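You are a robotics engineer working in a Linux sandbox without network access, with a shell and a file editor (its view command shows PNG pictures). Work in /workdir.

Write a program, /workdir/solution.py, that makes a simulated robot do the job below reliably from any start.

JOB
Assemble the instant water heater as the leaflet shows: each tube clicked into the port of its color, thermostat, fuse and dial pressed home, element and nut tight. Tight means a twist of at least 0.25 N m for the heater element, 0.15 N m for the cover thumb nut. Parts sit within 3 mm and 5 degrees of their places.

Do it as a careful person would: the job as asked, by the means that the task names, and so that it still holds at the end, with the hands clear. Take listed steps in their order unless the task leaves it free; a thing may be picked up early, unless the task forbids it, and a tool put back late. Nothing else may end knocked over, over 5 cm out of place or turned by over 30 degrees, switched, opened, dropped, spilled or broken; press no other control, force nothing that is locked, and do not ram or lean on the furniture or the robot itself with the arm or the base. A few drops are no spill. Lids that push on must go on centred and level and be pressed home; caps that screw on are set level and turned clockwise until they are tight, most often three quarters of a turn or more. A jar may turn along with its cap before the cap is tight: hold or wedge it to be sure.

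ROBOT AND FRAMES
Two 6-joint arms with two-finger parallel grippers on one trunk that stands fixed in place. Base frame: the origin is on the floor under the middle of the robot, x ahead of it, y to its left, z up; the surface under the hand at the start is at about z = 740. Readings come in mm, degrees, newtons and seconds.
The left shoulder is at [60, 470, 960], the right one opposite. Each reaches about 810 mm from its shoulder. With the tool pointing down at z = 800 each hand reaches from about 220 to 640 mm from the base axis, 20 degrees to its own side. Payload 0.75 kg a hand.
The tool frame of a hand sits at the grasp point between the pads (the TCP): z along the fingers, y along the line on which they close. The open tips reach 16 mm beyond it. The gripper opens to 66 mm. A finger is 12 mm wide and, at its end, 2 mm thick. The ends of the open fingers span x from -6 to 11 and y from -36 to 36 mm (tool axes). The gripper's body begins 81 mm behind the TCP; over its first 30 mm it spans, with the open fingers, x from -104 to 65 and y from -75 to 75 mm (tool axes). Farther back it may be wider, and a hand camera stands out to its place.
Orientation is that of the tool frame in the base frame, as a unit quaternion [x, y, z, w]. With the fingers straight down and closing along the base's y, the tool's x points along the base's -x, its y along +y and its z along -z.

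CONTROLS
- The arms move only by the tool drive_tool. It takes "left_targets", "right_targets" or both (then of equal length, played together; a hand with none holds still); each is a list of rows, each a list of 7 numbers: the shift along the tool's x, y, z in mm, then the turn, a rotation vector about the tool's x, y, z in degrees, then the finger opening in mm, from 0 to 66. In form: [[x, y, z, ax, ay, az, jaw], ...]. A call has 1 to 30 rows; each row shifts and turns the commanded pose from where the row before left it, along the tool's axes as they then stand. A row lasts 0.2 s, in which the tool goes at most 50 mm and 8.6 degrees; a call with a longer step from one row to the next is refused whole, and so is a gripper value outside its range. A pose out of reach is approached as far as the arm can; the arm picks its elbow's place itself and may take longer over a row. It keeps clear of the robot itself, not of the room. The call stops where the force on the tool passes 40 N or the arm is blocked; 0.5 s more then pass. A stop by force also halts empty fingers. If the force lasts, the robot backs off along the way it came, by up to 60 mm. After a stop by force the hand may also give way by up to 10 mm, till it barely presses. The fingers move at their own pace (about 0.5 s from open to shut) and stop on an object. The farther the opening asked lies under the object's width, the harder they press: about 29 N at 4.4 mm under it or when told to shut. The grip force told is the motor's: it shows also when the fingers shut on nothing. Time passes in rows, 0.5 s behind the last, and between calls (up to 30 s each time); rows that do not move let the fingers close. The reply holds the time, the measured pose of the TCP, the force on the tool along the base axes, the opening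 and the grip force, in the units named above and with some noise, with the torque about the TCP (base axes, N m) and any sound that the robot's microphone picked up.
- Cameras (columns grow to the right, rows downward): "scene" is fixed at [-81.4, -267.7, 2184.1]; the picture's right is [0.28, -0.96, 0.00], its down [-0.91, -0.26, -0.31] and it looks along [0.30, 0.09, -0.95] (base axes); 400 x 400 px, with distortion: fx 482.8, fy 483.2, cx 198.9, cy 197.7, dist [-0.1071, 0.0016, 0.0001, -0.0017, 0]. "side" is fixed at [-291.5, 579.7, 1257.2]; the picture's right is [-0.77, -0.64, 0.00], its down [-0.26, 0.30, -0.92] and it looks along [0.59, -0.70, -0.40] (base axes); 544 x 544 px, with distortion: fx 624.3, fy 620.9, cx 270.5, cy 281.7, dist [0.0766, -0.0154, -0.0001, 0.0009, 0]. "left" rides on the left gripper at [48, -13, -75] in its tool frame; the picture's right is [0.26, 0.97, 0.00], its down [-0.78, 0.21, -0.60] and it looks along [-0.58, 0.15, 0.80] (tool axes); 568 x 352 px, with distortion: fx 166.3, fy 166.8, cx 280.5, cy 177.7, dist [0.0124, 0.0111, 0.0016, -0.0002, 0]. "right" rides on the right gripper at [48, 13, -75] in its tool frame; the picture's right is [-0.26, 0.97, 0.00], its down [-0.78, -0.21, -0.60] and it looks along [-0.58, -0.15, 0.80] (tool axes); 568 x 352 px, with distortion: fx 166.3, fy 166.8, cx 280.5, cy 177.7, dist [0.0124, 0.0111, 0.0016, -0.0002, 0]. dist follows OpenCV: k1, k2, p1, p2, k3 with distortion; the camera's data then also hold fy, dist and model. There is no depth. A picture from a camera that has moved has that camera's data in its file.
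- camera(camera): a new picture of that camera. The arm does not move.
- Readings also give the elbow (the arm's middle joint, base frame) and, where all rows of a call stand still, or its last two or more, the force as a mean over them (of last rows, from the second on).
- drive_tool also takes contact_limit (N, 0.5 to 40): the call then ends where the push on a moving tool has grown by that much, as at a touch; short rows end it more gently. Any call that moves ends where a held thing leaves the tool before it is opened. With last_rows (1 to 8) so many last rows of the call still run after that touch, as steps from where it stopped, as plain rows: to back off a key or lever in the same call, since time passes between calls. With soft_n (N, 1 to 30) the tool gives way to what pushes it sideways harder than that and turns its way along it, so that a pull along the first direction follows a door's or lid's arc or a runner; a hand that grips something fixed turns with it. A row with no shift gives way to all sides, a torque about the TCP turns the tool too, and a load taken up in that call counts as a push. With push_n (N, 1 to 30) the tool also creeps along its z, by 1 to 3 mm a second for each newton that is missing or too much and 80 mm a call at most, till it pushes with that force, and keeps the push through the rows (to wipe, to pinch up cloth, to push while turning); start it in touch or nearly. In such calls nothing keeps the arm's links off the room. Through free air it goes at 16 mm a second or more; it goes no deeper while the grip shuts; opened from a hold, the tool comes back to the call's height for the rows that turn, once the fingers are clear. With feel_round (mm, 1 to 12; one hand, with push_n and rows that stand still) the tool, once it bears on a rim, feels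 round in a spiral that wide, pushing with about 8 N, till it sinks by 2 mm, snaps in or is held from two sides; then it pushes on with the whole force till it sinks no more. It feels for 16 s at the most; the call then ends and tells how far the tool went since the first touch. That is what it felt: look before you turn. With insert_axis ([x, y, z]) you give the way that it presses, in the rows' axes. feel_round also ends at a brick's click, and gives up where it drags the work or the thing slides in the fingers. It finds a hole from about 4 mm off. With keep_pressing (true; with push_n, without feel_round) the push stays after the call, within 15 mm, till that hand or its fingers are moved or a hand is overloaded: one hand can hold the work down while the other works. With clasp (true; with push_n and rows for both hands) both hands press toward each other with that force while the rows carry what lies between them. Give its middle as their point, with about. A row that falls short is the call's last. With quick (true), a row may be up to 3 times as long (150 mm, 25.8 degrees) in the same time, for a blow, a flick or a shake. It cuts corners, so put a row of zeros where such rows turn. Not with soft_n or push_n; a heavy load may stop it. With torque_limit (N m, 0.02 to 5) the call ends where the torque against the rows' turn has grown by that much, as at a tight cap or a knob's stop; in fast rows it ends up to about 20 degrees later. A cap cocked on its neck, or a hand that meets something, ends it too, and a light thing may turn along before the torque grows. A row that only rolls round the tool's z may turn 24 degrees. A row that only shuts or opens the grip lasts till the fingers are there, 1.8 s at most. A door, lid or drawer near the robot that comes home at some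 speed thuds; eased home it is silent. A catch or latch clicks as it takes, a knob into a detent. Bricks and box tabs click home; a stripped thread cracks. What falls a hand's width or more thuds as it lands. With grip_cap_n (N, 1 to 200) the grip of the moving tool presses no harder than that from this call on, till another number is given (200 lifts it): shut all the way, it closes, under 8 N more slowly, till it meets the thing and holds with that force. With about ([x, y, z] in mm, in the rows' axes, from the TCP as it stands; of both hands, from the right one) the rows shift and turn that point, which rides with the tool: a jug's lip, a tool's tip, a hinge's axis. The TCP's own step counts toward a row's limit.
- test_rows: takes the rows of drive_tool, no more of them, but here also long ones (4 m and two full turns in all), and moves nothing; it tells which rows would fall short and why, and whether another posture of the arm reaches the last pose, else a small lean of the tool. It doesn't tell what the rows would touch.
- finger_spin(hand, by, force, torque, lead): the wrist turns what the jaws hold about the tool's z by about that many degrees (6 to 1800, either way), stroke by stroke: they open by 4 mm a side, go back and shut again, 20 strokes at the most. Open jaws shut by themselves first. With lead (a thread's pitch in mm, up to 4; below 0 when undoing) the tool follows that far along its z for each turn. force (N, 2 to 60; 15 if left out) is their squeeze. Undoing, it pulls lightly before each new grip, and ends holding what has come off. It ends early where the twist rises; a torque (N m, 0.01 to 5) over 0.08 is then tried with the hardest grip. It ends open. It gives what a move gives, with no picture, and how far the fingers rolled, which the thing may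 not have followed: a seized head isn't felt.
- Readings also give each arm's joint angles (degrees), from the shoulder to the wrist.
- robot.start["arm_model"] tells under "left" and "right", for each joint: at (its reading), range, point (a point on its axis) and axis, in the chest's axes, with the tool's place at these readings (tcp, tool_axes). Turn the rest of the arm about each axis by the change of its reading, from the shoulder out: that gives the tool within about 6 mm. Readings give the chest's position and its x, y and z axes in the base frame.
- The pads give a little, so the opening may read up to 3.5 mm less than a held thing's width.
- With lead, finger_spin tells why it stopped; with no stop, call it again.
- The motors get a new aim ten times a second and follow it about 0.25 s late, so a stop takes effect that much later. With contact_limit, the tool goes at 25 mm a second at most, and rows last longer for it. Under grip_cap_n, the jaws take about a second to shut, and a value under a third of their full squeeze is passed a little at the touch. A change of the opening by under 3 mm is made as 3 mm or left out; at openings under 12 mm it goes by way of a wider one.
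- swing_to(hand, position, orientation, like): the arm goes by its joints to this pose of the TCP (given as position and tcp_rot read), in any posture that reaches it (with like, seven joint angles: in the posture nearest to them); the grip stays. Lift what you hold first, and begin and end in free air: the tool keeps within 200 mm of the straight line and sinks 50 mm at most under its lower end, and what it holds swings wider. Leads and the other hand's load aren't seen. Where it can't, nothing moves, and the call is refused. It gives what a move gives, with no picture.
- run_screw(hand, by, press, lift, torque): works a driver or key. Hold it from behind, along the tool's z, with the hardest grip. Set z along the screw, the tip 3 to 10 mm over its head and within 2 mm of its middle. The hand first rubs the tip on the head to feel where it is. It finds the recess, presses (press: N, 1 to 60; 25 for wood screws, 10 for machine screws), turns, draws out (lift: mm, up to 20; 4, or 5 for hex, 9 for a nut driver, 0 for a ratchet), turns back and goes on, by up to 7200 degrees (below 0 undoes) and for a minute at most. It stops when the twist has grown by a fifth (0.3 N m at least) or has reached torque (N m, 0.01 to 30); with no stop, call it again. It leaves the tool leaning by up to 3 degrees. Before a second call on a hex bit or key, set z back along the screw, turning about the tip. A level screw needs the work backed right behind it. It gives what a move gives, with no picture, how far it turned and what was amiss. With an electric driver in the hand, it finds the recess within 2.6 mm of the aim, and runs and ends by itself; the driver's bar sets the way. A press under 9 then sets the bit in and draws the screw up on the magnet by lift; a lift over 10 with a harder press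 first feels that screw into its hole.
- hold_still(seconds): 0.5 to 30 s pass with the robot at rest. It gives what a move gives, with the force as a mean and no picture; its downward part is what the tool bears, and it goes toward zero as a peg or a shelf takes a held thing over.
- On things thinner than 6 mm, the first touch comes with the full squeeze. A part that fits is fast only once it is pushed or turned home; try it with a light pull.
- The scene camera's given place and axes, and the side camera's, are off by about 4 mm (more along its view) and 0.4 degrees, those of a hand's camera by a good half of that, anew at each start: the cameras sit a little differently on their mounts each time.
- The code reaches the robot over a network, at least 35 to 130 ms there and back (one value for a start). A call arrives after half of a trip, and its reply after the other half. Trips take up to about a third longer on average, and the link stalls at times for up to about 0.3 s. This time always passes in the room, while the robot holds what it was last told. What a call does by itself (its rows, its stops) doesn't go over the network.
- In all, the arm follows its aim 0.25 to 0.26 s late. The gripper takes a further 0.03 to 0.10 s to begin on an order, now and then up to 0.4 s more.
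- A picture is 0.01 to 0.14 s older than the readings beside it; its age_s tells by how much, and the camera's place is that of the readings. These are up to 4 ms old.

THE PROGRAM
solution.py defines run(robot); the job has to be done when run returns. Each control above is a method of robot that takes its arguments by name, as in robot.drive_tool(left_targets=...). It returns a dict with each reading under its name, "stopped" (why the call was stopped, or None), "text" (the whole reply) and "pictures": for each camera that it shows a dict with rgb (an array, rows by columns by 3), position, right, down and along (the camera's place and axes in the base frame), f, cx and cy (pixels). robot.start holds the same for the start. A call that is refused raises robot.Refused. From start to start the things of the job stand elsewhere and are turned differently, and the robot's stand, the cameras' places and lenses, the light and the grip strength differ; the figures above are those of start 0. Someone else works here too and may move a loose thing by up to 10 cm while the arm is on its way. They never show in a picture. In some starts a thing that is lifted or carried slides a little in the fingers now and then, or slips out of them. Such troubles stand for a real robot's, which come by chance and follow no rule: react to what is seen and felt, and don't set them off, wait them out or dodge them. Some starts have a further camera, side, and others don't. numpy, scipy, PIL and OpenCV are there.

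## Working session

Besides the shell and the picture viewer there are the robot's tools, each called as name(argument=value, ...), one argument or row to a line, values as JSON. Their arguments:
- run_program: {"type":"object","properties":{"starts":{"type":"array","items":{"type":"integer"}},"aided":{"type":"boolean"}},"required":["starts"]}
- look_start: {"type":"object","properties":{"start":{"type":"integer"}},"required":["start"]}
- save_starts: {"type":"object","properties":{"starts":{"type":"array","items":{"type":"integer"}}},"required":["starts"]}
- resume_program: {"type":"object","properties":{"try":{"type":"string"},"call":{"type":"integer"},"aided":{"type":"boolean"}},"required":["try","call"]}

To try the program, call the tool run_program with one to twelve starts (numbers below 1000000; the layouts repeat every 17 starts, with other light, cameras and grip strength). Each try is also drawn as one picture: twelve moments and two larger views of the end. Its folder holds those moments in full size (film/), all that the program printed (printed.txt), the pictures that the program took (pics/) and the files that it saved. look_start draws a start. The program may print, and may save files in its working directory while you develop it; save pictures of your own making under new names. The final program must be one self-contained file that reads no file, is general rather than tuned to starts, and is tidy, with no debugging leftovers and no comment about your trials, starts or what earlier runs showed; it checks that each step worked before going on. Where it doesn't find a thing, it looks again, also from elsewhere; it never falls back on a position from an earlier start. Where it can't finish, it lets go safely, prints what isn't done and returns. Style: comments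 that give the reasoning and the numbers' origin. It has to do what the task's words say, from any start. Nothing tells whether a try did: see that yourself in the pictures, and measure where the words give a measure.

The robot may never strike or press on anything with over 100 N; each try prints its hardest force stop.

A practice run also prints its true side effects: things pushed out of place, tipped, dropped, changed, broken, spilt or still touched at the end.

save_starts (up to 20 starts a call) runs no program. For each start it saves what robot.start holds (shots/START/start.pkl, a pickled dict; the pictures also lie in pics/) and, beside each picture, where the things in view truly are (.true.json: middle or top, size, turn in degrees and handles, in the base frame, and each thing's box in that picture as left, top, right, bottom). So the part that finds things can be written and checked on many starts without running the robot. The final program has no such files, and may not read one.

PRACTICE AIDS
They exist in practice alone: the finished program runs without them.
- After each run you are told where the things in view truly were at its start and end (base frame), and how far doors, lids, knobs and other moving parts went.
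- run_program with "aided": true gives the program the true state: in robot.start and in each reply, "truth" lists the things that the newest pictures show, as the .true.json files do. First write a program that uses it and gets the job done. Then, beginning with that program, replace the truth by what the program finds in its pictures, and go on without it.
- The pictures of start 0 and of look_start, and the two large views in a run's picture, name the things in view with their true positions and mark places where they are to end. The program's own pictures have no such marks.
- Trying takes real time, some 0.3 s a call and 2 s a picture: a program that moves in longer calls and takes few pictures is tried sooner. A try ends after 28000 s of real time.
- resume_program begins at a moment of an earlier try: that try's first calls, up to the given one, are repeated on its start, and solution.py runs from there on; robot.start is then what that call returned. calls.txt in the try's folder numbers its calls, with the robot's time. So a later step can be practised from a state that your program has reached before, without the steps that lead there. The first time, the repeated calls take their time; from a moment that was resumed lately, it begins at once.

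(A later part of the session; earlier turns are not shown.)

```bash
cd /workdir; cat src/i_job.py
```

```text
# ---------------------------------------------------------------- the job

# The arms share little room over the table, but both reach the stand's top with an upright tool.
# The cover waits there, and the plain end of its top serves as a table for handing small parts over.
COVER_REST = upright((120, 40, STAND_TOP), -90)
PLAIN_END = upright((48, -14, 35))
TRIES = 10


class Job(Fitter):
    """The leaflet's steps."""

    def __init__(self, robot):
        super().__init__(robot)
        self.done = []

    def best_plan(self, part, target, entry, source=None):
        return min((self.plan(arm, part, target, entry, source) for arm in (self.right, self.left)),
                   key=lambda plan: plan.cost)

    def take(self, part, target, entry):
        """Pick the part up, unless it is held already, in the way that suits `target`."""
        if self.part is None:
            self.locate(part)
            plan = self.best_plan(part, target, entry)
            if plan.cost == np.inf:
                part.lose()
                raise Trouble(f"the {part.name} is out of reach")
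            self.pick(part, plan)

    def rest_cover(self, cover):
        if self.part is cover or apart(self.locate(cover), COVER_REST) > 30:
            self.take(cover, COVER_REST, 10)
            self.set_down(self.carrying.yaw, lambda: COVER_REST)

    def hand_over(self, part):
        cover = self.named("cover")
        self.take(part, self.locate(cover) @ PLAIN_END, 10)
        self.set_down(self.carrying.yaw, lambda: cover.place @ PLAIN_END,
                      lambda picture: self.see_standing(picture, cover, 8))

    def fetch(self, part):
        """Take the part up, by way of the stand if no hand gets it to its seat with ease."""
        cover, stroke = self.named("cover"), part.entry + HOVER
        if self.part is None and part.kind.ledge is not None and not cover.fitted:
            self.locate(cover)
            self.locate(part)
            stop = COVER_REST if part is cover else COVER_REST @ PLAIN_END
            direct, onward = (self.best_plan(part, self.seat(part), stroke, source) for source in (part.place, stop))
            if direct.cost > max(8, onward.cost + 6) and self.best_plan(part, stop, 10).arm is not onward.arm:
                self.persist(cover, self.rest_cover)
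                if part is not cover:
                    self.persist(part, self.hand_over)
        self.take(part, self.seat(part), stroke)

    def put_in(self, part):
        # Someone may move a loose part even from its seat, before this one is fetched or meanwhile.
        if part.onto and self.part is None and apart(self.locate(part), self.seat(part)) > 30:
            self.see_seated(self.right, part.onto)
        self.fetch(part)
        arm, yaw = self.carrying.arm, self.carrying.yaw
        if part.onto:
            self.hover(arm, yaw, self.seat(part))
            self.see_seated(arm, part.onto)
        if not self.insert(arm, yaw):
            # The next try begins with a fresh grip.
            self.put_back()
            part.regrips += 1
            raise Trouble(f"the {part.name} does not go into its seat")
        self.let_go(arm)
        if not part.fast:
            self.see_seated(arm, part)

    def install(self, part):
        """One step of the leaflet, from wherever an earlier attempt left off."""
        kind = part.kind
        if part.onto and not part.onto.fitted:
            self.put_back()
            self.persist(part.onto, self.install)
        if not part.fitted:
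            self.put_in(part)
        elif not part.fast:
            self.see_seated(self.right, part)
        if kind.thread and not part.fast:
            self.screw(part)
        if kind.face and not part.fast:
            self.press_from_above(part)
        if kind.face and not part.fast and (kind.clicks or self.height(part) > 1.5):
            self.press_from_above(part)
        # A click or a tight thread is proof enough; else the picture, good to a millimetre, has to show the part down.
        if part.fast:
            part.place = self.seat(part)
        if self.height(part) > 2.5:
            part.fitted = part.caught
            raise Trouble(f"the {part.name} stands {self.height(part):.1f} mm high")

    def draw_back(self):
        """Get the hands clear after a trouble. What is still held stays held, unless it is fast."""
        for arm in (self.right, self.left):
            if arm.parked:
                continue
            if self.holds(arm) and self.part.fast:
                self.part = None
            if arm.jaw == 0 and not self.holds(arm):
                arm.grip(max(arm.opening + 11, 20))
            arm.take_over()
            if self.holds(arm) and arm.opening < EMPTY:
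                self.part.place = arm.tool @ self.hold
                self.part.lose()
                self.part = None
            arm.slide(np.clip(self.part.entry + 10 - self.above_home(arm), 25, 90) if self.holds(arm) else 30)

    def persist(self, part, step):
        """Do a step, beginning anew as often as need be."""
        for attempt in range(TRIES):
            try:
                if attempt:
                    self.draw_back()
                if self.case_lost:
                    self.find_case()
                if attempt and attempt % 2 == 0:
                    self.put_back()
                if attempt == TRIES // 2 and part:
                    # Perhaps one part has been taken for another.
                    self.find([other for other in self.parts
                               if not other.fitted and other.kind is not COVER and other is not self.part])
                return step(part)
            except Trouble as trouble:
                print(f"Trouble: {trouble}.")
        raise GivenUp

    def mend(self):
        """Press home again what was heard coming loose. Under the cover only the dial can do that."""
        covered, missing = self.named("cover").fitted, self.clicks_due() - self.ears.clicks
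        if missing > 0 and covered and not self.named("dial").fitted:
            return
        for part in self.parts:
            if missing > 0 and part.fast and part.kind.clicks and not (covered and part.kind in (THERMOSTAT, FUSE)):
                part.caught = part.fast = False
                self.persist(part, self.install)
                missing -= part.fast
                part.caught = part.fast = True
        self.ears.clicks = self.clicks_due()

    def get_ready(self, _):
        for arm in (self.right, self.left):
            arm.take_over()
        self.find_case()
        self.survey(self.right)
        self.survey(self.left)
        self.find(self.parts)

    def assemble(self):
        def farthest_first(parts):
            return sorted(parts, key=lambda part: -np.linalg.norm(self.seat(part)[:3, 3] - self.right.shoulder))

        self.persist(None, self.get_ready)
        # Within a step of the leaflet the far ports come first, so the hand needn't reach past a tube.
        self.parts = [part for _, alike in itertools.groupby(self.parts, lambda part: part.kind)
                      for part in farthest_first(alike)]
        for part in self.parts:
            self.persist(part, self.install)
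            self.mend()
            self.done.append(part)

    def put_back(self, anyhow=False):
        if self.part:
            origin = self.part.place
            self.set_down(yaw_of(origin @ inverse(self.hold)), lambda: origin, anyhow=anyhow)

    def leave(self):
        """Put back what is still held, and take both hands away."""
        for step in (self.draw_back, lambda: self.put_back(anyhow=True),
                     lambda: self.park(self.right), lambda: self.park(self.left)):
            try:
                step()
            except Trouble as trouble:
                print(f"Trouble: {trouble}.")


def run(robot):
    job = Job(robot)
    try:
        job.assemble()
    except GivenUp:
        print("Not done:", ", ".join(part.name for part in job.parts if part not in job.done))
    job.leave()
```

```bash
cd /workdir; cat src/f_hands.py; cat src/h_steps.py
```

```text
# ---------------------------------------------------------------- handling parts

# How far a part may be from where it is thought to be (x, y, z, then the turns about them), for a large
# and for a small one: as a rule, and after a mishap. A tenth of a pixel in a small part's outline is a
# millimetre in its distance or some degrees in its tilt, so those are left to the touch and to its flat foot.
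STANDING = {True: [(8, 8, 3, 0, 0, 8), (8, 8, 5, 4, 4, 8)], False: [(8, 8, 0, 0, 0, 8), (8, 8, 5, 0, 0, 8)]}
# A held part slides along the pads and swivels between them.
IN_HAND = {True: [(1.5, 0.5, 1.5, 1, 2.5, 1.5), (4, 0.7, 4, 1.5, 7, 6)],
           False: [(1.5, 0.5, 0.3, 0.3, 0.5, 1.5), (4, 0.7, 1, 0.3, 2, 6)]}
CLEARLY = 0.14                             # the gain in support for which a mishap is believed
FINGER_ROOM = 18                           # the fingers open this much wider than a part to take it
EMPTY = 2                                  # shut fingers that read less hold nothing
HOVER = 16                                 # a long move ends within about 8 mm of its goal's height


# The tool leans by `lean` throughout; it grips at `turn` from the part's own x and ends at `yaw`.
Plan = collections.namedtuple("Plan", "cost arm lean turn yaw")


def holding(kind, turn, lean):
    """The tool's pose, in a part's frame, when it grips that part. A leaning fingertip's lower
    corner dips, so the grip is that much higher."""
    axes = tool_axes(turn, lean)
    height = kind.grip + (TIP_FRONT - PINCH[0]) * abs(np.sin(np.radians(lean))) * 0.7
    return pose(axes, [0, 0, height] - axes @ (PINCH + [0, kind.aside, 0]))


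def rolled(tool, angle):
    """The tool's pose after a turn about the line through PINCH."""
    return tool @ upright(PINCH, angle) @ upright(-PINCH)


def yaw_of(tool):
    """The yaw that tool_axes would be given for this pose."""
    return heading(tool[:3, 1]) - 90


class Handler:
    """Takes parts up and sets them down; knows where the case and the parts stand."""

    def __init__(self, robot):
        self.robot, self.ears = robot, Ears()
        self.left, self.right = Arm(robot, "left", self.ears), Arm(robot, "right", self.ears)
        self.parts, self.case, self.case_lost = all_parts(), None, False
        # The held part, its pose in the tool's frame (now, and when it was gripped), and the plan for carrying it.
        self.part = self.hold = self.gripped = self.carrying = None

    def named(self, name):
        return next(part for part in self.parts if part.name == name)

    def holds(self, arm):
        return self.part is not None and self.carrying.arm is arm

    def seat(self, part, height=0):
        return self.case @ shifted(part.seat, z=height)

    def on_port(self, part):
        return part.kind is COLLET and apart(part.place, self.seat(part)) < 14

    def solids(self, but=None):
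        return [planes for part in self.parts if part is not but and part.place is not None and part is not self.part
                for planes in placed(part.kind.shape.solids, part.place)]

    def obstacles(self, but=None):
        stand = box(600, 1400, 0, STAND_TOP, STAND_FRONT - 300)
        return [stand, *placed(CASE_BULK, self.case), *self.solids(but)]

    # ---- planning

    def cost(self, arm, tool, opening, stroke, obstacles, depth):
        """How awkward the tool's pose is, with a stroke straight up from it and with the fingers
        reaching `depth` down the sides of a part."""
        if not (arm.reaches(tool) and arm.reaches(shifted(tool, z=stroke))):
            return np.inf
        joints, points = arm.joints_for(tool), hand_points(opening)
        wanted = np.minimum(12, 0.3 * (TIP_Z - points[:, 2]))
        room = clearance(carry(tool, points), obstacles)
        if room.min() < -6:
            return np.inf
        crowding = np.max(wanted - room)
        # On the shoulder's slanting arc the fingers should come down beside the part, not onto it.
        arc = arm.jacobian(joints, PINCH)[:, 1]
        sweep = abs(arc @ tool[:3, 1] / arc[2]) * min(depth, 24)
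        # An elbow near straight makes the arm's height uncertain.
        return (3 * max(0, crowding) + max(0, sweep - 4) + abs(joints[5]) / 45 + abs(joints[3]) / 8
                + max(0, 22 - joints[4]) + max(0, 30 - arm.bend(tool)) / 5)

    def plan(self, arm, part, target, entry, source=None):
        """The least awkward way for this arm to take the part from its place to `target`."""
        kind, obstacles = part.kind, self.obstacles(part)
        source = part.place if source is None else source
        best = Plan(np.inf, arm, 0, 0, 0)
        for lean in range(0, 40, 3):
            if lean / 2 >= best.cost:
                break

            def cost(place, turn, width, stroke):
                return self.cost(arm, place @ holding(kind, turn, lean), width + FINGER_ROOM, stroke, obstacles,
                                 kind.top - kind.grip)

            put = functools.cache(lambda turn, width: (cost(target, turn, width, entry), turn))
            for turn, width in kind.widths.items():
                here = lean / 2 + cost(source, turn, width, kind.draw)
                if here < best.cost:
                    there, end_turn = min(put(other % 360, width)
                                          for other in range(turn, turn + 360, kind.period if kind.keyed else 15))
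                    if here + there < best.cost:
                        best = Plan(here + there, arm, lean, turn, heading(target[:3, 0]) + end_turn)
        return best

    # ---- getting there

    def move(self, arm, joints, stay_high):
        """Go high enough for the hand and what it holds to pass over everything."""
        points = hand_points(OPEN)
        if self.holds(arm):
            points = np.r_[points, carry(self.hold, np.r_[self.part.kind.shape.corners, [[0, 0, 0]]])]
        tops = [part.place[2, 3] + part.kind.top
                for part in self.parts if part.place is not None and part is not self.part]
        level = max([PLATE + 58, *tops]) + 20
        arm.travel(arm.over(joints, points, level) if stay_high else joints, points, level)

    def park(self, arm):
        if not arm.parked:
            side = np.sign(arm.shoulder[1])
            self.move(arm, arm.joints_for(pose(tool_axes(-15 * side), arm.shoulder + [290, -80 * side, 40])), True)
            arm.parked = True

    def travel(self, arm, joints, stay_high=False):
        """One arm works at a time, while the other waits before its shoulder."""
        self.park(self.left if arm is self.right else self.right)
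        arm.parked = False
        self.move(arm, joints, stay_high)

    def off_line(self, arm, goal, point):
        """If the shoulder alone took a point of the tool to its height at `goal`: the joints
        there, and how far off it would be in x, y and yaw."""
        joints, wanted = arm.joints, carry(goal, point)
        for _ in range(2):
            rate = arm.jacobian(joints, point)[2, 1]
            joints = joints + SHOULDER * (wanted - carry(arm.true_pose(joints), point))[2] / rate
        tool = arm.true_pose(joints)
        return joints, np.r_[(wanted - carry(tool, point))[:2], wrapped(yaw_of(goal) - yaw_of(tool))]

    def line_up(self, arm, goal, point, within):
        """Bring the point onto the shoulder's arc through its goal. The wrist does the last
        3.5 mm, which tilts the tool by a degree at most."""
        joints, miss = self.off_line(arm, goal, point)
        tilt = np.linalg.norm(to_twist(inverse(goal) @ arm.true_pose(joints))[3:])
        if np.hypot(*miss[:2]) > 3.5 or tilt > 3:
            arm.follow(np.linspace(arm.joints, arm.joints_for(goal) + arm.joints - joints, 4), 8)
        for _ in range(3):
            joints, miss = self.off_line(arm, goal, point)
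            if np.hypot(*miss[:2]) < within and abs(miss[2]) < 0.8:
                break
            turning = [wrapped(yaw_of(arm.true_pose(joints + step)) - yaw_of(arm.true_pose(joints)))
                       for step in np.eye(6)[3:]]
            step = np.linalg.solve(np.vstack([arm.jacobian(joints, point)[:2, 3:], turning]), miss)
            arm.nudge(np.clip(0.85 * step, -3, 3))

    def lower(self, arm, goal, point, gap, within):
        """Let the shoulder bring the point to `gap` above its goal, give or take `within`."""
        owed = 0
        for _ in range(6):
            before = carry(arm.tool, point)[2]
            depth = before - carry(goal, point)[2] - gap
            if abs(depth) < within or owed > 8:
                return
            step = depth - 2 if depth > 6 or depth < 0 else depth
            arm.dip(step)
            owed = max(0, owed + step - before + carry(arm.tool, point)[2])

    def touch_down(self, arm, height):
        """Go down till something stops the hand; `height()` tells how far off that should be."""
        arm.dip(max(height() - 2, 3))
        heights = [height()]
        for _ in range(8):
            arm.dip(3.5)
            heights.append(height())
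            # Friction alone can hold the shoulder through one step, but not through two.
            if len(heights) > 2 and heights[-3] - heights[-1] < 2:
                return heights[-2]
        raise Trouble("nothing was felt under the hand")

    # ---- looking

    def in_the_way(self, picture, but=None):
        """The solids of all parts but one, with the held part where it is in this picture."""
        held = placed(self.part.kind.shape.solids, picture.tool @ self.hold) if self.part not in (None, but) else []
        return held + self.solids(but)

    def see_standing(self, picture, part, reach):
        """Measure a part that stands in view, within about `reach` of where it was seen."""
        screens = self.in_the_way(picture, part) + ([] if part.fitted else part.kind.holder(part.place))
        usual, mishap = (measure_widely(part.kind.shape, part.place, sigma, [picture], grid(reach, 4), 1.5 * reach,
                                        screens=screens)
                         for sigma in STANDING[part.kind.large])
        # In the hand's shadow a dark part shows its outline only.
        if max(usual.support, mishap.support) < (0.3 if part.found_again else 0.52):
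            part.lose()
            raise Trouble(f"the {part.name} is not where it was seen")
        part.place = (mishap if mishap.support > usual.support + CLEARLY else usual).place

    def see_held(self, arm, picture):
        """Measure how the part lies in the fingers: first as it was gripped, then as if it had slid."""
        if arm.opening < EMPTY:
            raise Trouble(f"the {self.part.name} has left the fingers")
        kind, guess, pivot = self.part.kind, picture.tool @ self.gripped, inverse(self.gripped) @ pose(origin=PINCH)
        usual, mishap = IN_HAND[kind.large]
        match = measure(kind.shape, guess, usual, [picture], spans=(3, 2, 1.5), pivot=pivot)
        if match.support < 0.8:
            starts = [share * step for step in np.diag(mishap)[[0, 2, 4, 5]] for share in (0.5, -0.5, 1, -1)]
            starts += [(0, 0, 0, 0, swivel, 0) for swivel in (14, -14, 22, -22) if kind is TUBE]
            other = measure_widely(kind.shape, guess, mishap, [picture], starts, 8, pivot, spans=(5, 3, 2, 1.5))
            # Close behind a small part, the rim of its seat looks much like its foot.
            if other.support > max(match.support + CLEARLY, 0.5 if kind.large else 0.72):
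                match, self.gripped = other, inverse(picture.tool) @ other.place
        if match.support > 0.5:
            self.hold = inverse(picture.tool) @ match.place
        # A small part is always measured from the same start, lest the errors of many pictures add up.
        if kind.large:
            self.gripped = self.hold
        return match.support > 0.5

    def see_case(self, picture):
        """Measure the case anew: near the hand the picture is truer than the arm's model."""
        screens = self.in_the_way(picture)
        match = measure(CASE, self.case, (1.5, 1.5, 1, 0.3, 0.3, 0.5), [picture], screens=screens)
        if match.count < 40:
            return              # too little of it is in view to tell
        if match.support < 0.6:
            # The case stands loose, and tightening a thread can turn it by some degrees.
            starts = [(*start[:5], turn) for start in grid(7, 7) for turn in (0, -4, 4)]
            match = measure_widely(CASE, self.case, (6, 6, 2, 0.5, 0.5, 4), [picture], starts,
                                   spans=(7, 4, 3, 2, 1.5), screens=screens)
        self.case_lost = match.support < 0.5
        if self.case_lost:
            raise Trouble("the case is not where it was seen")
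        self.move_case(match.place)

    def move_case(self, place):
        for part in self.parts:
            if part.fitted:
                part.place = place @ inverse(self.case) @ part.place
        self.case = place

    # ---- taking and leaving

    def straddle(self, arm, part, goal, feel):
        """Bring the open fingers down on both sides of a part, to the tool pose `goal()`."""
        kind = part.kind

        def over_ledge():
            tips = [(x, side * arm.opening / 2, TIP_Z) for x in (TIP_BACK, TIP_FRONT) for side in (1, -1)]
            ledge = self.case[2, 3] if self.on_port(part) else part.place[2, 3] + kind.ledge
            return carry(arm.tool, tips)[:, 2].min() - ledge

        # The fingers come down beside the part only once it has been seen from just above.
        self.travel(arm, arm.raised(arm.joints_for(goal()), kind.top - kind.grip + 22))
        self.see_standing(arm.look(), part, 8)
        self.line_up(arm, goal(), PINCH, 2)
        if feel and kind.ledge is not None:
            # A picture cannot tell a small thing's height to the millimetre; a touch beside it can.
            rise = self.touch_down(arm, over_ledge)
            part.place = shifted(part.place, z=rise if abs(rise) < 8 else 0)
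        self.lower(arm, goal(), PINCH, 4, 2.5)
        self.see_standing(arm.look(), part, 4)
        self.line_up(arm, goal(), PINCH, 1.2)
        self.lower(arm, goal(), PINCH, 0, 1)

    def shut(self, arm, width):
        """Shut the fingers; tell whether they hold something of that width. The pads give up to 3.5 mm."""
        arm.grip(0)
        return width - 4 < arm.opening < width + 1.5

    def pick(self, part, plan):
        arm, kind, first_yaw = plan.arm, part.kind, heading(part.place[:3, 0])
        # A port is wider than its collet, so there the fingertips keep 4.5 mm clear of it instead of 2.
        higher = 2.5 if self.on_port(part) else 0

        def goal():
            place = part.place if kind.keyed else upright(part.place[:3, 3], first_yaw)
            return shifted(place, z=higher) @ holding(kind, plan.turn, plan.lean)

        arm.jaw = min(OPEN, kind.widths[plan.turn] + FINGER_ROOM)
        self.straddle(arm, part, goal, feel=True)
        if not self.shut(arm, kind.widths[plan.turn]):
< truncated lines 290-347 >
... at the part and, with `see_base`, at what it goes onto."""
        def goal_seen(close):
            picture = arm.look()
            # Close over a collet, a tube's foot does not show against it.
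            if not (close and self.part.kind is TUBE):
                self.see_held(arm, picture)
            if see_base:
                see_base(picture)
            return self.held_goal(target(), yaw)

        if np.linalg.norm(self.foot(arm) - target()[:3, 3]) > 25 or self.part.kind is TUBE:
            self.hover(arm, yaw, target())
            above = arm.raised(arm.joints_for(goal_seen(close=False)), HOVER)
            if np.abs(above - arm.joints).max() > 0.3:
                arm.follow(np.linspace(arm.joints, above, 4), 25)
        for gap, within in ((6, 2), (3, 0.6)):
            goal = goal_seen(close=True)
            self.line_up(arm, goal, self.hold[:3, 3], within)
            self.lower(arm, goal, self.hold[:3, 3], gap, 2)

    def set_down(self, yaw, target, see_base=None, anyhow=False):
        """Stand the held part on `target()`; unless `anyhow`, keep it if it lands on something else."""
        part, arm = self.part, self.carrying.arm
        # A part that is drawn far stands in a holder, whose mouth has to be found like a seat's.
        in_holder = part.kind.draw > 12
        entry = part.kind.draw - (8 if in_holder else 2)
        self.approach(arm, yaw, lambda: shifted(target(), z=entry), see_base)
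        level = target()[2, 3]
        if in_holder:
            self.slide_in(arm, yaw, target(), entry, 0)
        else:
            self.touch_down(arm, lambda: self.foot(arm)[2] - level)
        if self.foot(arm)[2] > level + 10 and not anyhow:
            raise Trouble(f"the {part.name} met something on its way down")
        self.let_go(arm)
        part.place = upright((*part.place[:2, 3], level), heading(part.place[:3, 0]))

    def slide_in(self, arm, yaw, home, entry, rest):
        """Lower the held part into an opening that begins `entry` above the pose `home`;
        tell whether it got down to `rest`, as far as it slides freely."""
        def height():
            return self.foot(arm)[2] - home[2, 3]

        circled = 0
        for _ in range(16):
            before = height()
            wanted = max(rest - 2.5, entry - 3.5 if before > entry - 2 else before - 10)
            if before < entry - 2 and wanted > rest + 10:
                # Over a long way the shoulder's arc would stray from the opening's axis.
                arm.follow(arm.line(arm.joints, self.held_goal(shifted(home, z=wanted), yaw)), 4)
                stuck = height() > before - 3
            else:
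                arm.dip(np.clip(before - wanted, 2, 7))
                stuck = height() > before - 0.6 * np.clip(before - wanted, 2, 7) or wanted < rest
            if stuck:
                # Borne down by about 4 N, the part drops as the circle takes it over the opening.
                before = height()
                arm.circle(self.hold[:3, 3], 2.8)
                circled = 0 if height() < before - 1.5 else circled + 1
            if stuck and height() < rest + 2:
                return True
            if circled == (1 if before > entry - 2 else 2):
                break
        return False

    def insert(self, arm, yaw):
        """Put the held part into its seat, and press it if it clicks; tell whether it is in."""
        part, mute = self.part, 0
        for offer in OFFERS:
            # The cover hides the case from the hand that holds it.
            self.approach(arm, yaw, lambda: shifted(self.seat(part, part.entry), *offer),
                          None if part.kind is COVER else self.see_case)
            if self.slide_in(arm, yaw, self.seat(part), part.entry, part.rest):
                clicks, mute = self.ears.clicks, mute + 1
                if part.kind.clicks:
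                    # A short part has drawn the hand to its seat; a tube would just lean.
                    tool = self.held_goal(self.seat(part), yaw) if part.kind is TUBE else arm.tool
                    self.press(arm, part, tool, self.hold[:3, 3], lambda: self.above_home(arm), IN_FINGERS)
                    # Without a click it may be on the seat's rim or beside it, so it is let go only as a last resort.
                    if part.fast or self.ears.clicks > clicks or (part.regrips >= 2 and mute == 3):
                        return True
                # On the rim of its shallow seat the gasket stands hardly higher than in it.
                elif part.kind is not GASKET or self.in_seat(arm.look(), part) is not None:
                    return True
            arm.relax()
            clear = self.seat(part, max(part.entry + 10, self.above_home(arm) + 6))
            arm.follow(arm.line(arm.joints, self.held_goal(clear, yaw)), 8)
            if mute == 3 and part.kind.clicks:
                break           # the pressing may have skewed it in the fingers
        return False

    def clicks_due(self):
        return sum(part.fast and part.kind.clicks for part in self.parts)

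    def press(self, arm, part, tool, point, left, forces):
        """Press straight down along the line through the pose `tool`, harder and harder, till the
        part clicks; `left()` is the way still to go."""
        # The dial can lever the thermostat loose, and then presses that back in before it clicks itself.
        wanted = 1 + (self.clicks_due() if part.kind is DIAL else min(self.clicks_due(), self.ears.clicks))
        aside = np.zeros(2)
        for force in forces:
            depth = (tool - arm.tool)[2, 3] + np.clip(left(), 0, 3)
            try:
                arm.ease(arm.pushing(arm.joints_for(shifted(tool, *aside, -depth)), force, point))
            except Stopped:
                break
            if self.ears.clicks >= wanted or left() < -5 or arm.reply[arm.side + "_force"][2] > 32:
                break
            # Under load a stretched arm creeps inward, so the next aim makes up for that.
            aside = np.clip(aside + 0.7 * (carry(tool, PINCH) - carry(arm.tool, PINCH))[:2], -4, 4)
        if self.ears.clicks >= wanted:
            part.fitted = part.caught = part.fast = True

    def press_from_above(self, part):
        """Press a part that stands in its seat with the fingertips, which cannot slide as a grip does."""
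        kind, (height, opening) = part.kind, part.kind.face
        obstacles, choices = self.obstacles(part), []
        for arm, lean, turn in itertools.product((self.right, self.left), range(0, 40, 4), kind.widths):
            # A leaning fingertip presses with its front corner.
            axes, point = tool_axes(turn, lean), np.array([TIP_FRONT - 1 if lean else 3.8, 0, TIP_Z])
            tool = pose(axes, [0, 0, height] - axes @ point)
            cost = lean / 2 + self.cost(arm, self.seat(part) @ tool, opening, 12, obstacles, 0)
            choices.append((cost, arm, tool, point))
        cost, arm, tool, point = min(choices, key=lambda choice: choice[0])
        if cost == np.inf:
            raise Trouble(f"the top of the {part.name} is out of reach")
        above = arm.raised(arm.joints_for(self.seat(part) @ tool), kind.top - height + part.rest + HOVER)
        arm.jaw = opening + 20
        if np.abs(above - arm.joints).max() < 12 and not arm.parked:
            arm.follow(np.linspace(arm.joints, above, 4), 10)
        else:
            self.travel(arm, above)
        self.see_seated(arm, part)
        arm.grip(opening)
        goal = self.seat(part, self.height(part)) @ tool
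        self.line_up(arm, goal, point, 1)
        self.lower(arm, goal, point, 3, 2)
        self.line_up(arm, goal, point, 1)
        arm.dip(6)
        self.press(arm, part, arm.tool, point, lambda: carry(arm.tool, point)[2] - self.seat(part, height)[2, 3],
                   FROM_ABOVE)
        arm.relax()
        arm.slide(kind.top - height + 12)
        arm.take_over()
        arm.grip(OPEN - 20)
        if not part.fast:
            self.see_seated(arm, part)

    def in_seat(self, picture, part):
        """The part's pose if the picture shows it in its seat, home or still resting on it."""
        self.see_case(picture)
        kind, seat = part.kind, self.seat(part)
        guess = seat if kind.keyed else upright(seat[:3, 3], heading(part.place[:3, 0]))
        starts = [(0, 0, z, 0, 0, turn) for z in {0, part.rest} for turn in ((0, -15, 15) if kind is ELEMENT else (0,))]
        # A gasket that misses lies beside its seat; the other parts can only stand too high.
        sigma = (2, 2, 0.3, 0.3, 0.3, 8) if kind is GASKET else (0.3, 0.3, 5, 0.3, 0.3, 8)
        screens = self.in_the_way(picture, part) + placed(CASE.solids, self.case)
        match = measure_widely(kind.shape, guess, sigma, [picture], starts, screens=screens)
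        offset = (inverse(seat) @ match.place)[:3, 3]
        # The boss under the gasket has the same outline, so only the colour shows that it is there.
        there = kind is not GASKET or colour_score(kind.shape, None, picture, match.place) > 0.25
        if there and match.support > 0.5 and np.hypot(*offset[:2]) < 2 and -3 < offset[2] < part.rest + 3:
            return match.place

    def see_seated(self, arm, part):
        """Make sure that a part is in its seat: from where the hand is, if that is near, else from over that seat."""
        for view in (None, *CHECKS) if apart(arm.tool, self.seat(part)) < 120 else CHECKS:
            picture = self.view_case(arm, self.case @ upright((*part.seat[:2, 3], 0)), *view) if view else arm.look()
            place = self.in_seat(picture, part) if picture else None
            if place is not None:
                part.place, part.fitted = place, True
                return
        part.fitted = part.caught
        raise Trouble(f"the {part.name} is not seen in its seat")

    # ---- threads

    def plan_strokes(self, arm, part):
        """The tool's pose on the seat, and the rolls from and to which it turns without touching anything."""
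        kind, seat, obstacles = part.kind, self.seat(part), self.obstacles(part)
        points = hand_points(kind.widths[0] + SPIN_ROOM)
        points, choices = points[points[:, 2] < TIP_Z - 4], []
        for lean, swing in itertools.product(range(0, 30, 2), (0, -25, 25)):
            tool = holding(kind, heading(seat[:3, 3] - arm.shoulder) - heading(seat[:3, 0]) + swing, lean)
            tool = shifted(tool, z=kind.thread.grip - kind.grip)
            if not arm.reaches(seat @ tool, bend=26):
                continue
            # Rolled about a leaning axis, the pads tilt on the part; they bear up to 5 degrees.
            widest = 145 if lean <= 5 else int(np.degrees(np.arcsin(5 / lean)))
            free = np.array([roll for roll in range(-widest, widest + 1, 3)
                             if clearance(carry(seat @ rolled(tool, roll), points), obstacles).min() > 3.5])
            for run in np.split(free, np.flatnonzero(np.diff(free) > 3) + 1):
                if len(run) > 5:
                    spare = max(0, np.ptp(run) - 200) / 2
                    merit = np.ptp(run) - 2 * spare - 3 * lean - abs(swing) / 5
                    choices.append((merit, tool, run[0] + spare, run[-1] - spare))
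            if choices and max(choice[0] for choice in choices) > 60:
                break
        if not choices:
            raise Trouble(f"there is no room to turn the {part.name}")
        return max(choices, key=lambda choice: choice[0])[1:]

    def stroke(self, arm, angle, twist, torques):
        """Turn the gripped part clockwise in steps, adding the torque read at each to `torques`.

        Returns the angle turned and the twist reached, which is the torque beyond that of free
        turning. The stroke ends once the part stands still, since slipping pads wander off it.
        """
        steps, twists = int(np.ceil(angle / 20)), []
        for step in range(1, steps + 1):
            arm.roll(angle / steps)
            torques.append(-arm.tool[:3, 2] @ arm.reply[arm.side + "_wrist_torque"])
            twists.append(torques[-1] - np.median(torques))
            # A reading is good to 0.05 N m, so one has to be well over the mark or two just over it.
            reached = max(twists[-1] - 0.08, min(twists[-2:]) - 0.01 if step > 1 else 0)
            if reached >= twist or (step > 2 and min(twists[-3:]) > twist / 2):
                break
        if twist <= reached < twist + 0.1:
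            arm.roll(5)         # a little more, since friction in the wrist reads as twist, too
        return angle * step / steps, reached

    def screw(self, part):
        """Turn a part that rests on its thread, stroke by stroke, till it is tight."""
        arm, thread, width = self.right, part.kind.thread, part.kind.widths[0]
        tool, first, last = self.plan_strokes(arm, part)

        def goal():
            # One height serves from the first turn to the last: the part sinks by 5 mm only.
            return upright((*part.place[:2, 3], self.seat(part)[2, 3]), heading(self.case[:3, 0])) @ rolled(tool, first)

        # The wrist's friction reads 0.1 to 0.2 N m; the readings of free turning soon replace this guess.
        torques, begun, twist, hard_strokes, missed, seems_tight = [0.15] * 3, part.turned, 0, 0, 0, False
        arm.jaw = width + SPIN_ROOM
        while part.turned < begun + 1.5 * thread.angle and hard_strokes < 4 and missed < 4:
            # Hundreds of rows let the commanded pose drift, so every third stroke begins with a fresh look.
            self.straddle(arm, part, goal, feel=False)
            for left in (2, 1, 0):
                angle = twist = 0
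                if self.shut(arm, width):
                    if part.turned < begun + 300:
                        arm.dip(3)          # till the thread has taken, the part needs bearing down
                    angle, twist = self.stroke(arm, last - first, thread.twist, torques)
                    arm.roll(-1)
                    part.caught, part.turned = True, part.turned + angle
                hard_strokes, missed = hard_strokes + (twist > thread.twist / 2), 0 if angle else missed + 1
                # An early twist may be a fingertip's rubbing, so it has to come again with the part seen down.
                part.fast = twist >= thread.twist and (part.turned > thread.angle or seems_tight)
                arm.grip(width + SPIN_ROOM)
                if twist >= thread.twist or not angle or not left:
                    break
                arm.roll(1 - angle)
                self.line_up(arm, goal(), PINCH, 1.5)
                self.lower(arm, goal(), PINCH, 0, 1.8)
            arm.slide(part.kind.top - thread.grip + 12)
            arm.take_over()
            if part.fast:
                return
            self.see_seated(arm, part)
            seems_tight = twist >= thread.twist and self.height(part) < 2.5
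        raise Trouble(f"the {part.name} is not tight after a turn of {part.turned:.0f} degrees")
```

View /workdir/runs/039_start53/film.png

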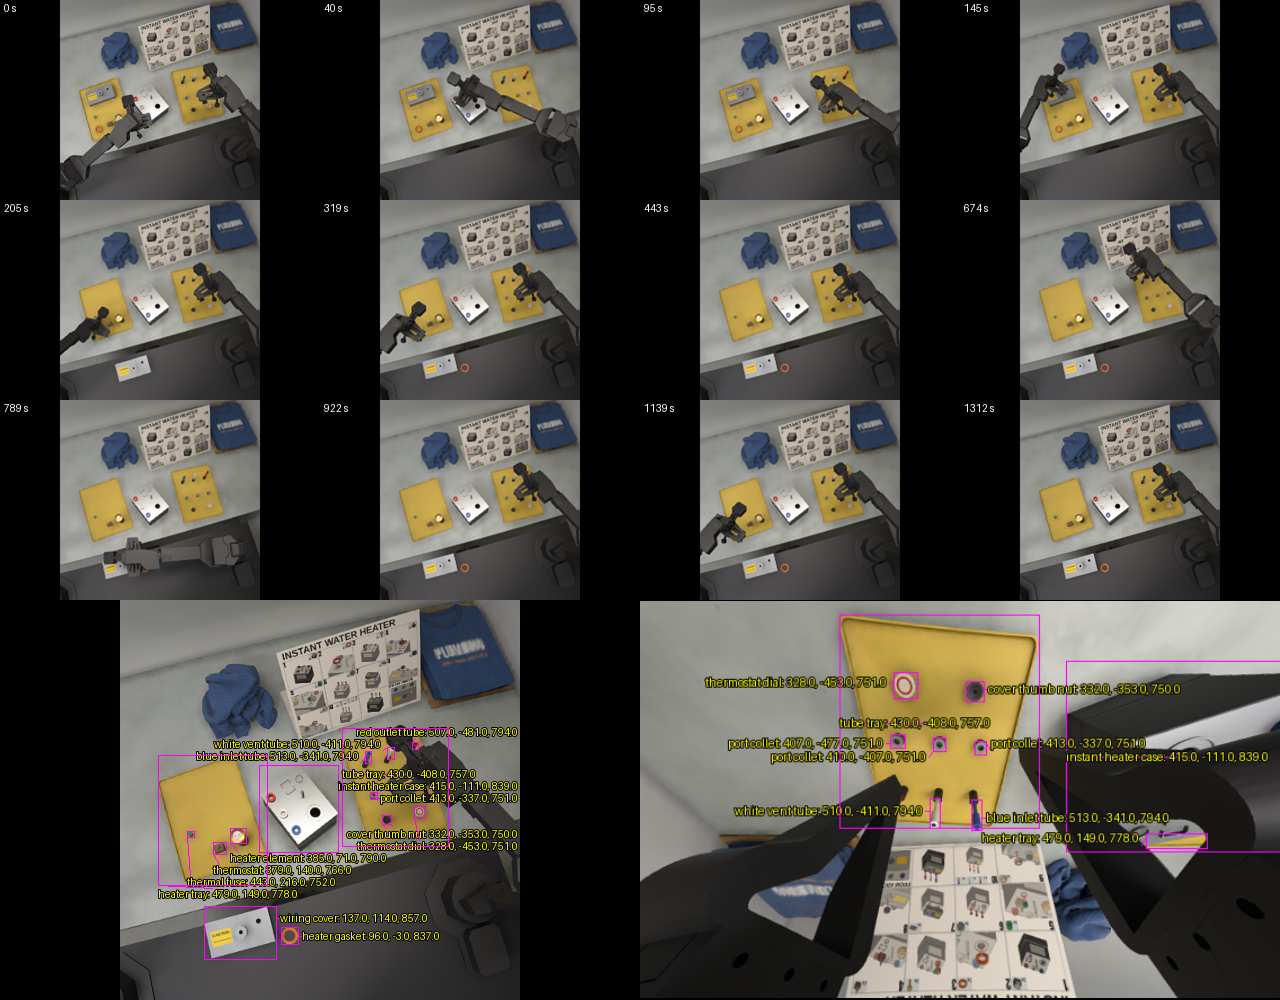

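```bash
cd /workdir; ls runs/039_start53 runs/039_start53/pics | head -150; head -c 5000 runs/039_start53/calls.txt
```

```text
runs/039_start53:
calls.txt
film
film.png
pics
printed.txt
solution.py

runs/039_start53/pics:
000_left.json
000_left.png
000_right.json
000_right.png
000_scene.json
000_scene.png
000_side.json
000_side.png
007_scene.json
007_scene.png
010_right.json
010_right.png
012_right.json
012_right.png
015_right.json
015_right.png
019_right.json
019_right.png
022_right.json
022_right.png
024_right.json
024_right.png
029_left.json
029_left.png
031_left.json
031_left.png
034_left.json
034_left.png
037_left.json
037_left.png
039_left.json
039_left.png
043_right.json
043_right.png
046_right.json
046_right.png
049_right.json
049_right.png
052_right.json
052_right.png
056_left.json
056_left.png
059_left.json
059_left.png
061_left.json
061_left.png
064_left.json
064_left.png
068_right.json
068_right.png
074_left.json
074_left.png
084_left.json
084_left.png
092_left.json
092_left.png
094_left.json
094_left.png
097_left.json
097_left.png
113_left.json
113_left.png
120_left.json
120_left.png
134_left.json
134_left.png
136_left.json
136_left.png
143_left.json
143_left.png
163_right.json
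163_right.png
168_right.json
168_right.png
170_right.json
170_right.png
173_right.json
173_right.png
175_right.json
175_right.png
179_left.json
179_left.png
184_right.json
184_right.png
186_right.json
186_right.png
190_left.json
190_left.png
193_right.json
193_right.png
195_right.json
195_right.png
199_left.json
199_left.png
202_right.json
202_right.png
205_left.json
205_left.png
209_right.json
209_right.png
212_left.json
212_left.png
215_right.json
215_right.png
217_right.json
217_right.png
220_right.json
220_right.png
225_right.json
225_right.png
227_right.json
227_right.png
229_right.json
229_right.png
232_right.json
232_right.png
235_left.json
235_left.png
238_right.json
238_right.png
240_right.json
240_right.png
244_left.json
244_left.png
247_right.json
247_right.png
249_right.json
249_right.png
252_left.json
252_left.png
256_right.json
256_right.png
259_left.json
259_left.png
262_right.json
262_right.png
266_left.json
266_left.png
269_right.json
269_right.png
271_right.json
1 0.8 s swing_to
2 1.6 s swing_to
3 7.0 s drive_tool
4 8.8 s drive_tool
5 10.9 s drive_tool
6 11.0 s camera
7 16.1 s drive_tool
8 16.2 s camera
9 19.6 s drive_tool
10 19.7 s camera
11 26.1 s drive_tool
12 26.1 s camera
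13 33.0 s drive_tool
14 34.7 s drive_tool
15 34.8 s camera
16 40.1 s drive_tool
17 40.1 s camera
18 43.2 s drive_tool
19 43.2 s camera
20 46.7 s drive_tool
21 52.3 s drive_tool
22 52.3 s camera
23 56.4 s drive_tool
24 56.4 s camera
25 60.7 s drive_tool
26 60.7 s camera
27 67.2 s drive_tool
28 67.2 s camera
29 71.5 s drive_tool
30 71.6 s camera
31 76.9 s drive_tool
32 78.9 s drive_tool
33 78.9 s camera
34 84.1 s drive_tool
35 84.1 s camera
36 89.4 s drive_tool
37 89.5 s camera
38 94.6 s drive_tool
39 94.6 s camera
40 99.5 s drive_tool
41 103.1 s drive_tool
42 103.2 s camera
43 108.8 s drive_tool
44 108.8 s camera
45 114.2 s drive_tool
46 114.3 s camera
47 119.6 s drive_tool
48 119.7 s camera
49 125.8 s drive_tool
50 130.7 s drive_tool
51 130.7 s camera
52 138.0 s drive_tool
53 142.6 s drive_tool
54 145.3 s drive_tool
55 145.4 s camera
56 149.8 s drive_tool
57 150.9 s drive_tool
58 152.1 s drive_tool
59 153.2 s drive_tool
60 154.4 s drive_tool
61 155.9 s drive_tool
62 157.3 s drive_tool
63 158.4 s drive_tool
64 158.5 s camera
65 159.8 s drive_tool
66 161.0 s drive_tool
67 162.9 s drive_tool
68 166.5 s drive_tool
69 172.2 s drive_tool
70 172.3 s camera
71 175.5 s drive_tool
72 175.6 s camera
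73 176.9 s drive_tool
74 178.1 s drive_tool
75 178.1 s camera
76 179.7 s drive_tool
77 181.3 s drive_tool
78 182.4 s drive_tool
79 183.6 s drive_tool
80 184.7 s drive_tool
81 185.9 s drive_tool
82 187.2 s drive_tool
83 188.4 s drive_tool
84 190.5 s drive_tool
85 191.3 s swing_to
86 193.6 s drive_tool
87 197.8 s drive_tool
88 201.0 s drive_tool
89 201.1 s camera
90 204.5 s drive_tool
91 205.8 s drive_tool
92 206.9 s drive_tool
93 208.1 s drive_tool
94 209.7 s drive_tool
95 209.7 s camera
96 211.4 s drive_tool
97 212.6 s drive_tool
98 213.5 s drive_tool
99 214.7 s drive_tool
100 215.8 s drive_tool
101 216.8 s drive_tool
102 217.8 s drive_tool
103 218.9 s drive_tool
104 220.7 s drive_tool
105 224.0 s drive_tool
106 228.6 s drive_tool
107 228.6 s camera
108 231.5 s drive_tool
109 231.6 s camera
110 233.8 s drive_tool
111 234.9 s drive_tool
112 235.9 s drive_tool
113 237.0 s drive_tool
114 238.2 s drive_tool
115 239.3 s drive_tool
116 239.4 s camera
117 241.6 s drive_tool
118 243.1 s drive_tool
119 244.7 s drive_tool
120 245.9 s drive_tool
121 247.2 s drive_tool
122 248.4 s drive_tool
123 249.6 s drive_tool
124 250.7 s drive_tool
125 252.0 s drive_tool
126 253.4 s drive_tool
127 255.3 s drive_tool
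128 256.1 s swing_to
129 258.9 s drive_tool
130 264.8 s drive_tool
131 270.4 s drive_tool
132 272.4 s drive_tool
133 272.4 s camera
134 273.7 s swing_to
135 276.3 s drive_tool
136 278.1 s drive_tool
137 280.1 s drive_tool
138 280.1 s camera
139 282.5 s drive_tool
140 282.6 s camera
141 285.1 s drive_tool
142 285.1 s camera
143 288.1 s drive_tool
144 288.1 s camera
145 292.4 s drive_tool
146 294.0 s drive_tool
147 298.1 s drive_tool
148 298.2 s camera
149 302.5 s drive_tool
150 304.1 s drive_tool
151 308.8 s drive_tool
152 308.9 s camera
153 311.6 s drive_tool
154 311.6 s camera
155 315.3 s drive_tool
156 318.9 s drive_tool
157 318.9 s camera
158 322.6 s drive_tool
159 325.0 s drive_tool
160 325.0 s camera
161 329.1 s drive_tool
162 329.1 s camera
163 333.8 s drive_tool
164 336.2 s drive_tool
165 336.3 s camera
166 338.8 s drive_tool
167 342.6 s drive_tool
168 342.6 s camera
169 346.8 s drive_tool
170 350.6 s drive_tool
171 350.6 s camera
172 354.6 s drive_tool
173 357.4 s drive_tool
174 357.4 s camera
175 360.3 s drive_tool
176 363.1 s drive_tool
177 363.2 s camera
178 366.1 s drive_tool
179 368.1 s drive_tool
180 368.1 s camera
181 370.7 s drive_tool
182 370.7 s camera
183 374.2 s drive_tool
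184 374.3 s camera
185 375.4 s swing_to
186 377.9 s drive_tool
187 384.5 s drive_tool
188 386.9 s drive_tool
189 386.9 s camera
190 389.2 s drive_tool
191 389.3 s camera
192 391.8 s drive_tool
193 391.8 s camera
194 394.8 s drive_tool
195 394.8 s camera
196 399.2 s drive_tool
197 403.4 s drive_tool
198 403.4 s camera
199 407.7 s drive_tool
200 412.6 s drive_tool
201 412.6 s camera
202 415.3 s drive_tool
203 415.3 s camera
204 419.2 s drive_tool
205 422.8 s drive_tool
206 422.9 s camera
207 426.6 s drive_tool
208 428.9 s drive_tool
209 429.0 s camera
210 432.9 s drive_tool
211 432.9 s camera
212 437.6 s drive_tool
213 440.0 s drive_tool
214 440.1 s camera
215 442.6 s drive_tool
216 446.6 s drive_tool
217 446.6 s camera
218 450.7 s drive_tool
219 454.5 s drive_tool
220 454.5 s camera
221 458.5 s drive_tool
222 461.3 s drive_tool
223 461.3 s camera
224 464.2 s drive_tool
225 467.1 s drive_tool
226 467.1 s camera
227 470.0 s drive_tool
228 472.0 s drive_tool
229 472.0 s camera
230 474.6 s drive_tool
231 474.7 s camera
232 478.1 s drive_tool
233 478.1 s camera
234 479.2 s swing_to
235 481.8 s drive_tool
236 488.4 s drive_tool
237 490.7 
```

```bash
cd /workdir; cat > dev/mont.py <<'E'
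import sys, glob, cv2, numpy as np, os
run=sys.argv[1]; lo=int(sys.argv[2]); hi=int(sys.argv[3]); cols=int(sys.argv[4]) if len(sys.argv)>4 else 3
sc=float(sys.argv[5]) if len(sys.argv)>5 else 1
fs=sorted(glob.glob(f'/workdir/runs/{run}/pics/*.png'), key=lambda f:int(os.path.basename(f).split('_')[0]))
ims=[]
for f in fs:
    n=int(os.path.basename(f).split('_')[0])
    if lo<=n<=hi and ('left' in f or 'right' in f):
        im=cv2.imread(f); im=cv2.resize(im,None,fx=sc,fy=sc,interpolation=cv2.INTER_AREA)
        cv2.putText(im,os.path.basename(f)[:-4],(3,14),0,0.5,(0,255,255),1); ims.append(im)
while len(ims)%cols: ims.append(np.zeros_like(ims[0]))
cv2.imwrite('/workdir/v/a.png',np.vstack([np.hstack(ims[i:i+cols]) for i in range(0,len(ims),cols)]))
print(len(ims))
E
python3 dev/mont.py 039_start53 130 186 3 0.8; cat runs/039_start53/pics/163_right.json; sed -n 288,300p src/f_hands.py; sed -n 1,45p src/h_steps.py
```

```text
12
{"position": [86.8, -50.4, 992.3], "right": [-0.8578, 0.5064, 0.0883], "down": [0.4472, 0.6504, 0.6141], "along": [0.2536, 0.5662, -0.7843], "f": 166.3, "cx": 280.5, "cy": 177.7, "fy": 166.8, "dist": [0.0124, 0.0111, 0.0016, -0.0002, 0], "model": "radial", "age_s": 0.03}        self.straddle(arm, part, goal, feel=True)
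        if not self.shut(arm, kind.widths[plan.turn]):
            part.lose()
            raise Trouble(f"the fingers shut to {arm.opening:.0f} mm on the {part.name}")
        self.part, self.hold, self.carrying = part, inverse(arm.tool) @ part.place, plan
        self.hold[1, 3] += kind.aside - carry(self.hold, (0, 0, kind.grip))[1]
        self.gripped = self.hold
        arm.slide(kind.draw + 4)

    def held_goal(self, target, yaw):
        """The tool's pose that stands the held part upright on `target`, with the tool at that
        yaw or, if the part's own turn matters, at the nearest one that suits it."""
        tool = inverse(self.hold)


# ---------------------------------------------------------------- fitting parts

# Where a part is offered to its seat, try by try (mm): the seats catch it from about 1.5 mm off.
OFFERS = [(0, 0), (0, 0), (1.6, 0), (-1.6, 0), (0, 1.6), (0, -1.6), (0, 0)]
IN_FINGERS = (8, 13, 18, 22, 26)       # N; under more a part slides up between the pads
FROM_ABOVE = (10, 18, 24, 29, 34)      # N; the robot stops by itself where it reads 40
CHECKS = [(0, 10, 0, 0, 90), (60, 10, 0, 0, 90), (-60, 10, 0, 0, 90)]       # views of a seat, given as in SURVEY
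SPIN_ROOM = 10                         # the fingers open this much for the way back of a stroke


class Fitter(Finder):
    """Puts parts into their seats and makes them fast."""

    def height(self, part):
        return part.place[2, 3] - self.seat(part)[2, 3]

    def above_home(self, arm):
        return self.foot(arm)[2] - self.seat(self.part)[2, 3]

    def hover(self, arm, yaw, target):
        """Carry the held part to high over `target`."""
        self.travel(arm, arm.raised(arm.joints_for(self.held_goal(target, yaw)), HOVER), stay_high=True)

    def approach(self, arm, yaw, target, see_base):
        """Bring the held part's foot to 3 mm over `target()`, looking again and again on the way
        down at the part and, with `see_base`, at what it goes onto."""
        def goal_seen(close):
            picture = arm.look()
            # Close over a collet, a tube's foot does not show against it.
            if not (close and self.part.kind is TUBE):
                self.see_held(arm, picture)
            if see_base:
                see_base(picture)
            return self.held_goal(target(), yaw)

        if np.linalg.norm(self.foot(arm) - target()[:3, 3]) > 25 or self.part.kind is TUBE:
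            self.hover(arm, yaw, target())
            above = arm.raised(arm.joints_for(goal_seen(close=False)), HOVER)
            if np.abs(above - arm.joints).max() > 0.3:
                arm.follow(np.linspace(arm.joints, above, 4), 25)
        for gap, within in ((6, 2), (3, 0.6)):
            goal = goal_seen(close=True)
            self.line_up(arm, goal, self.hold[:3, 3], within)
```

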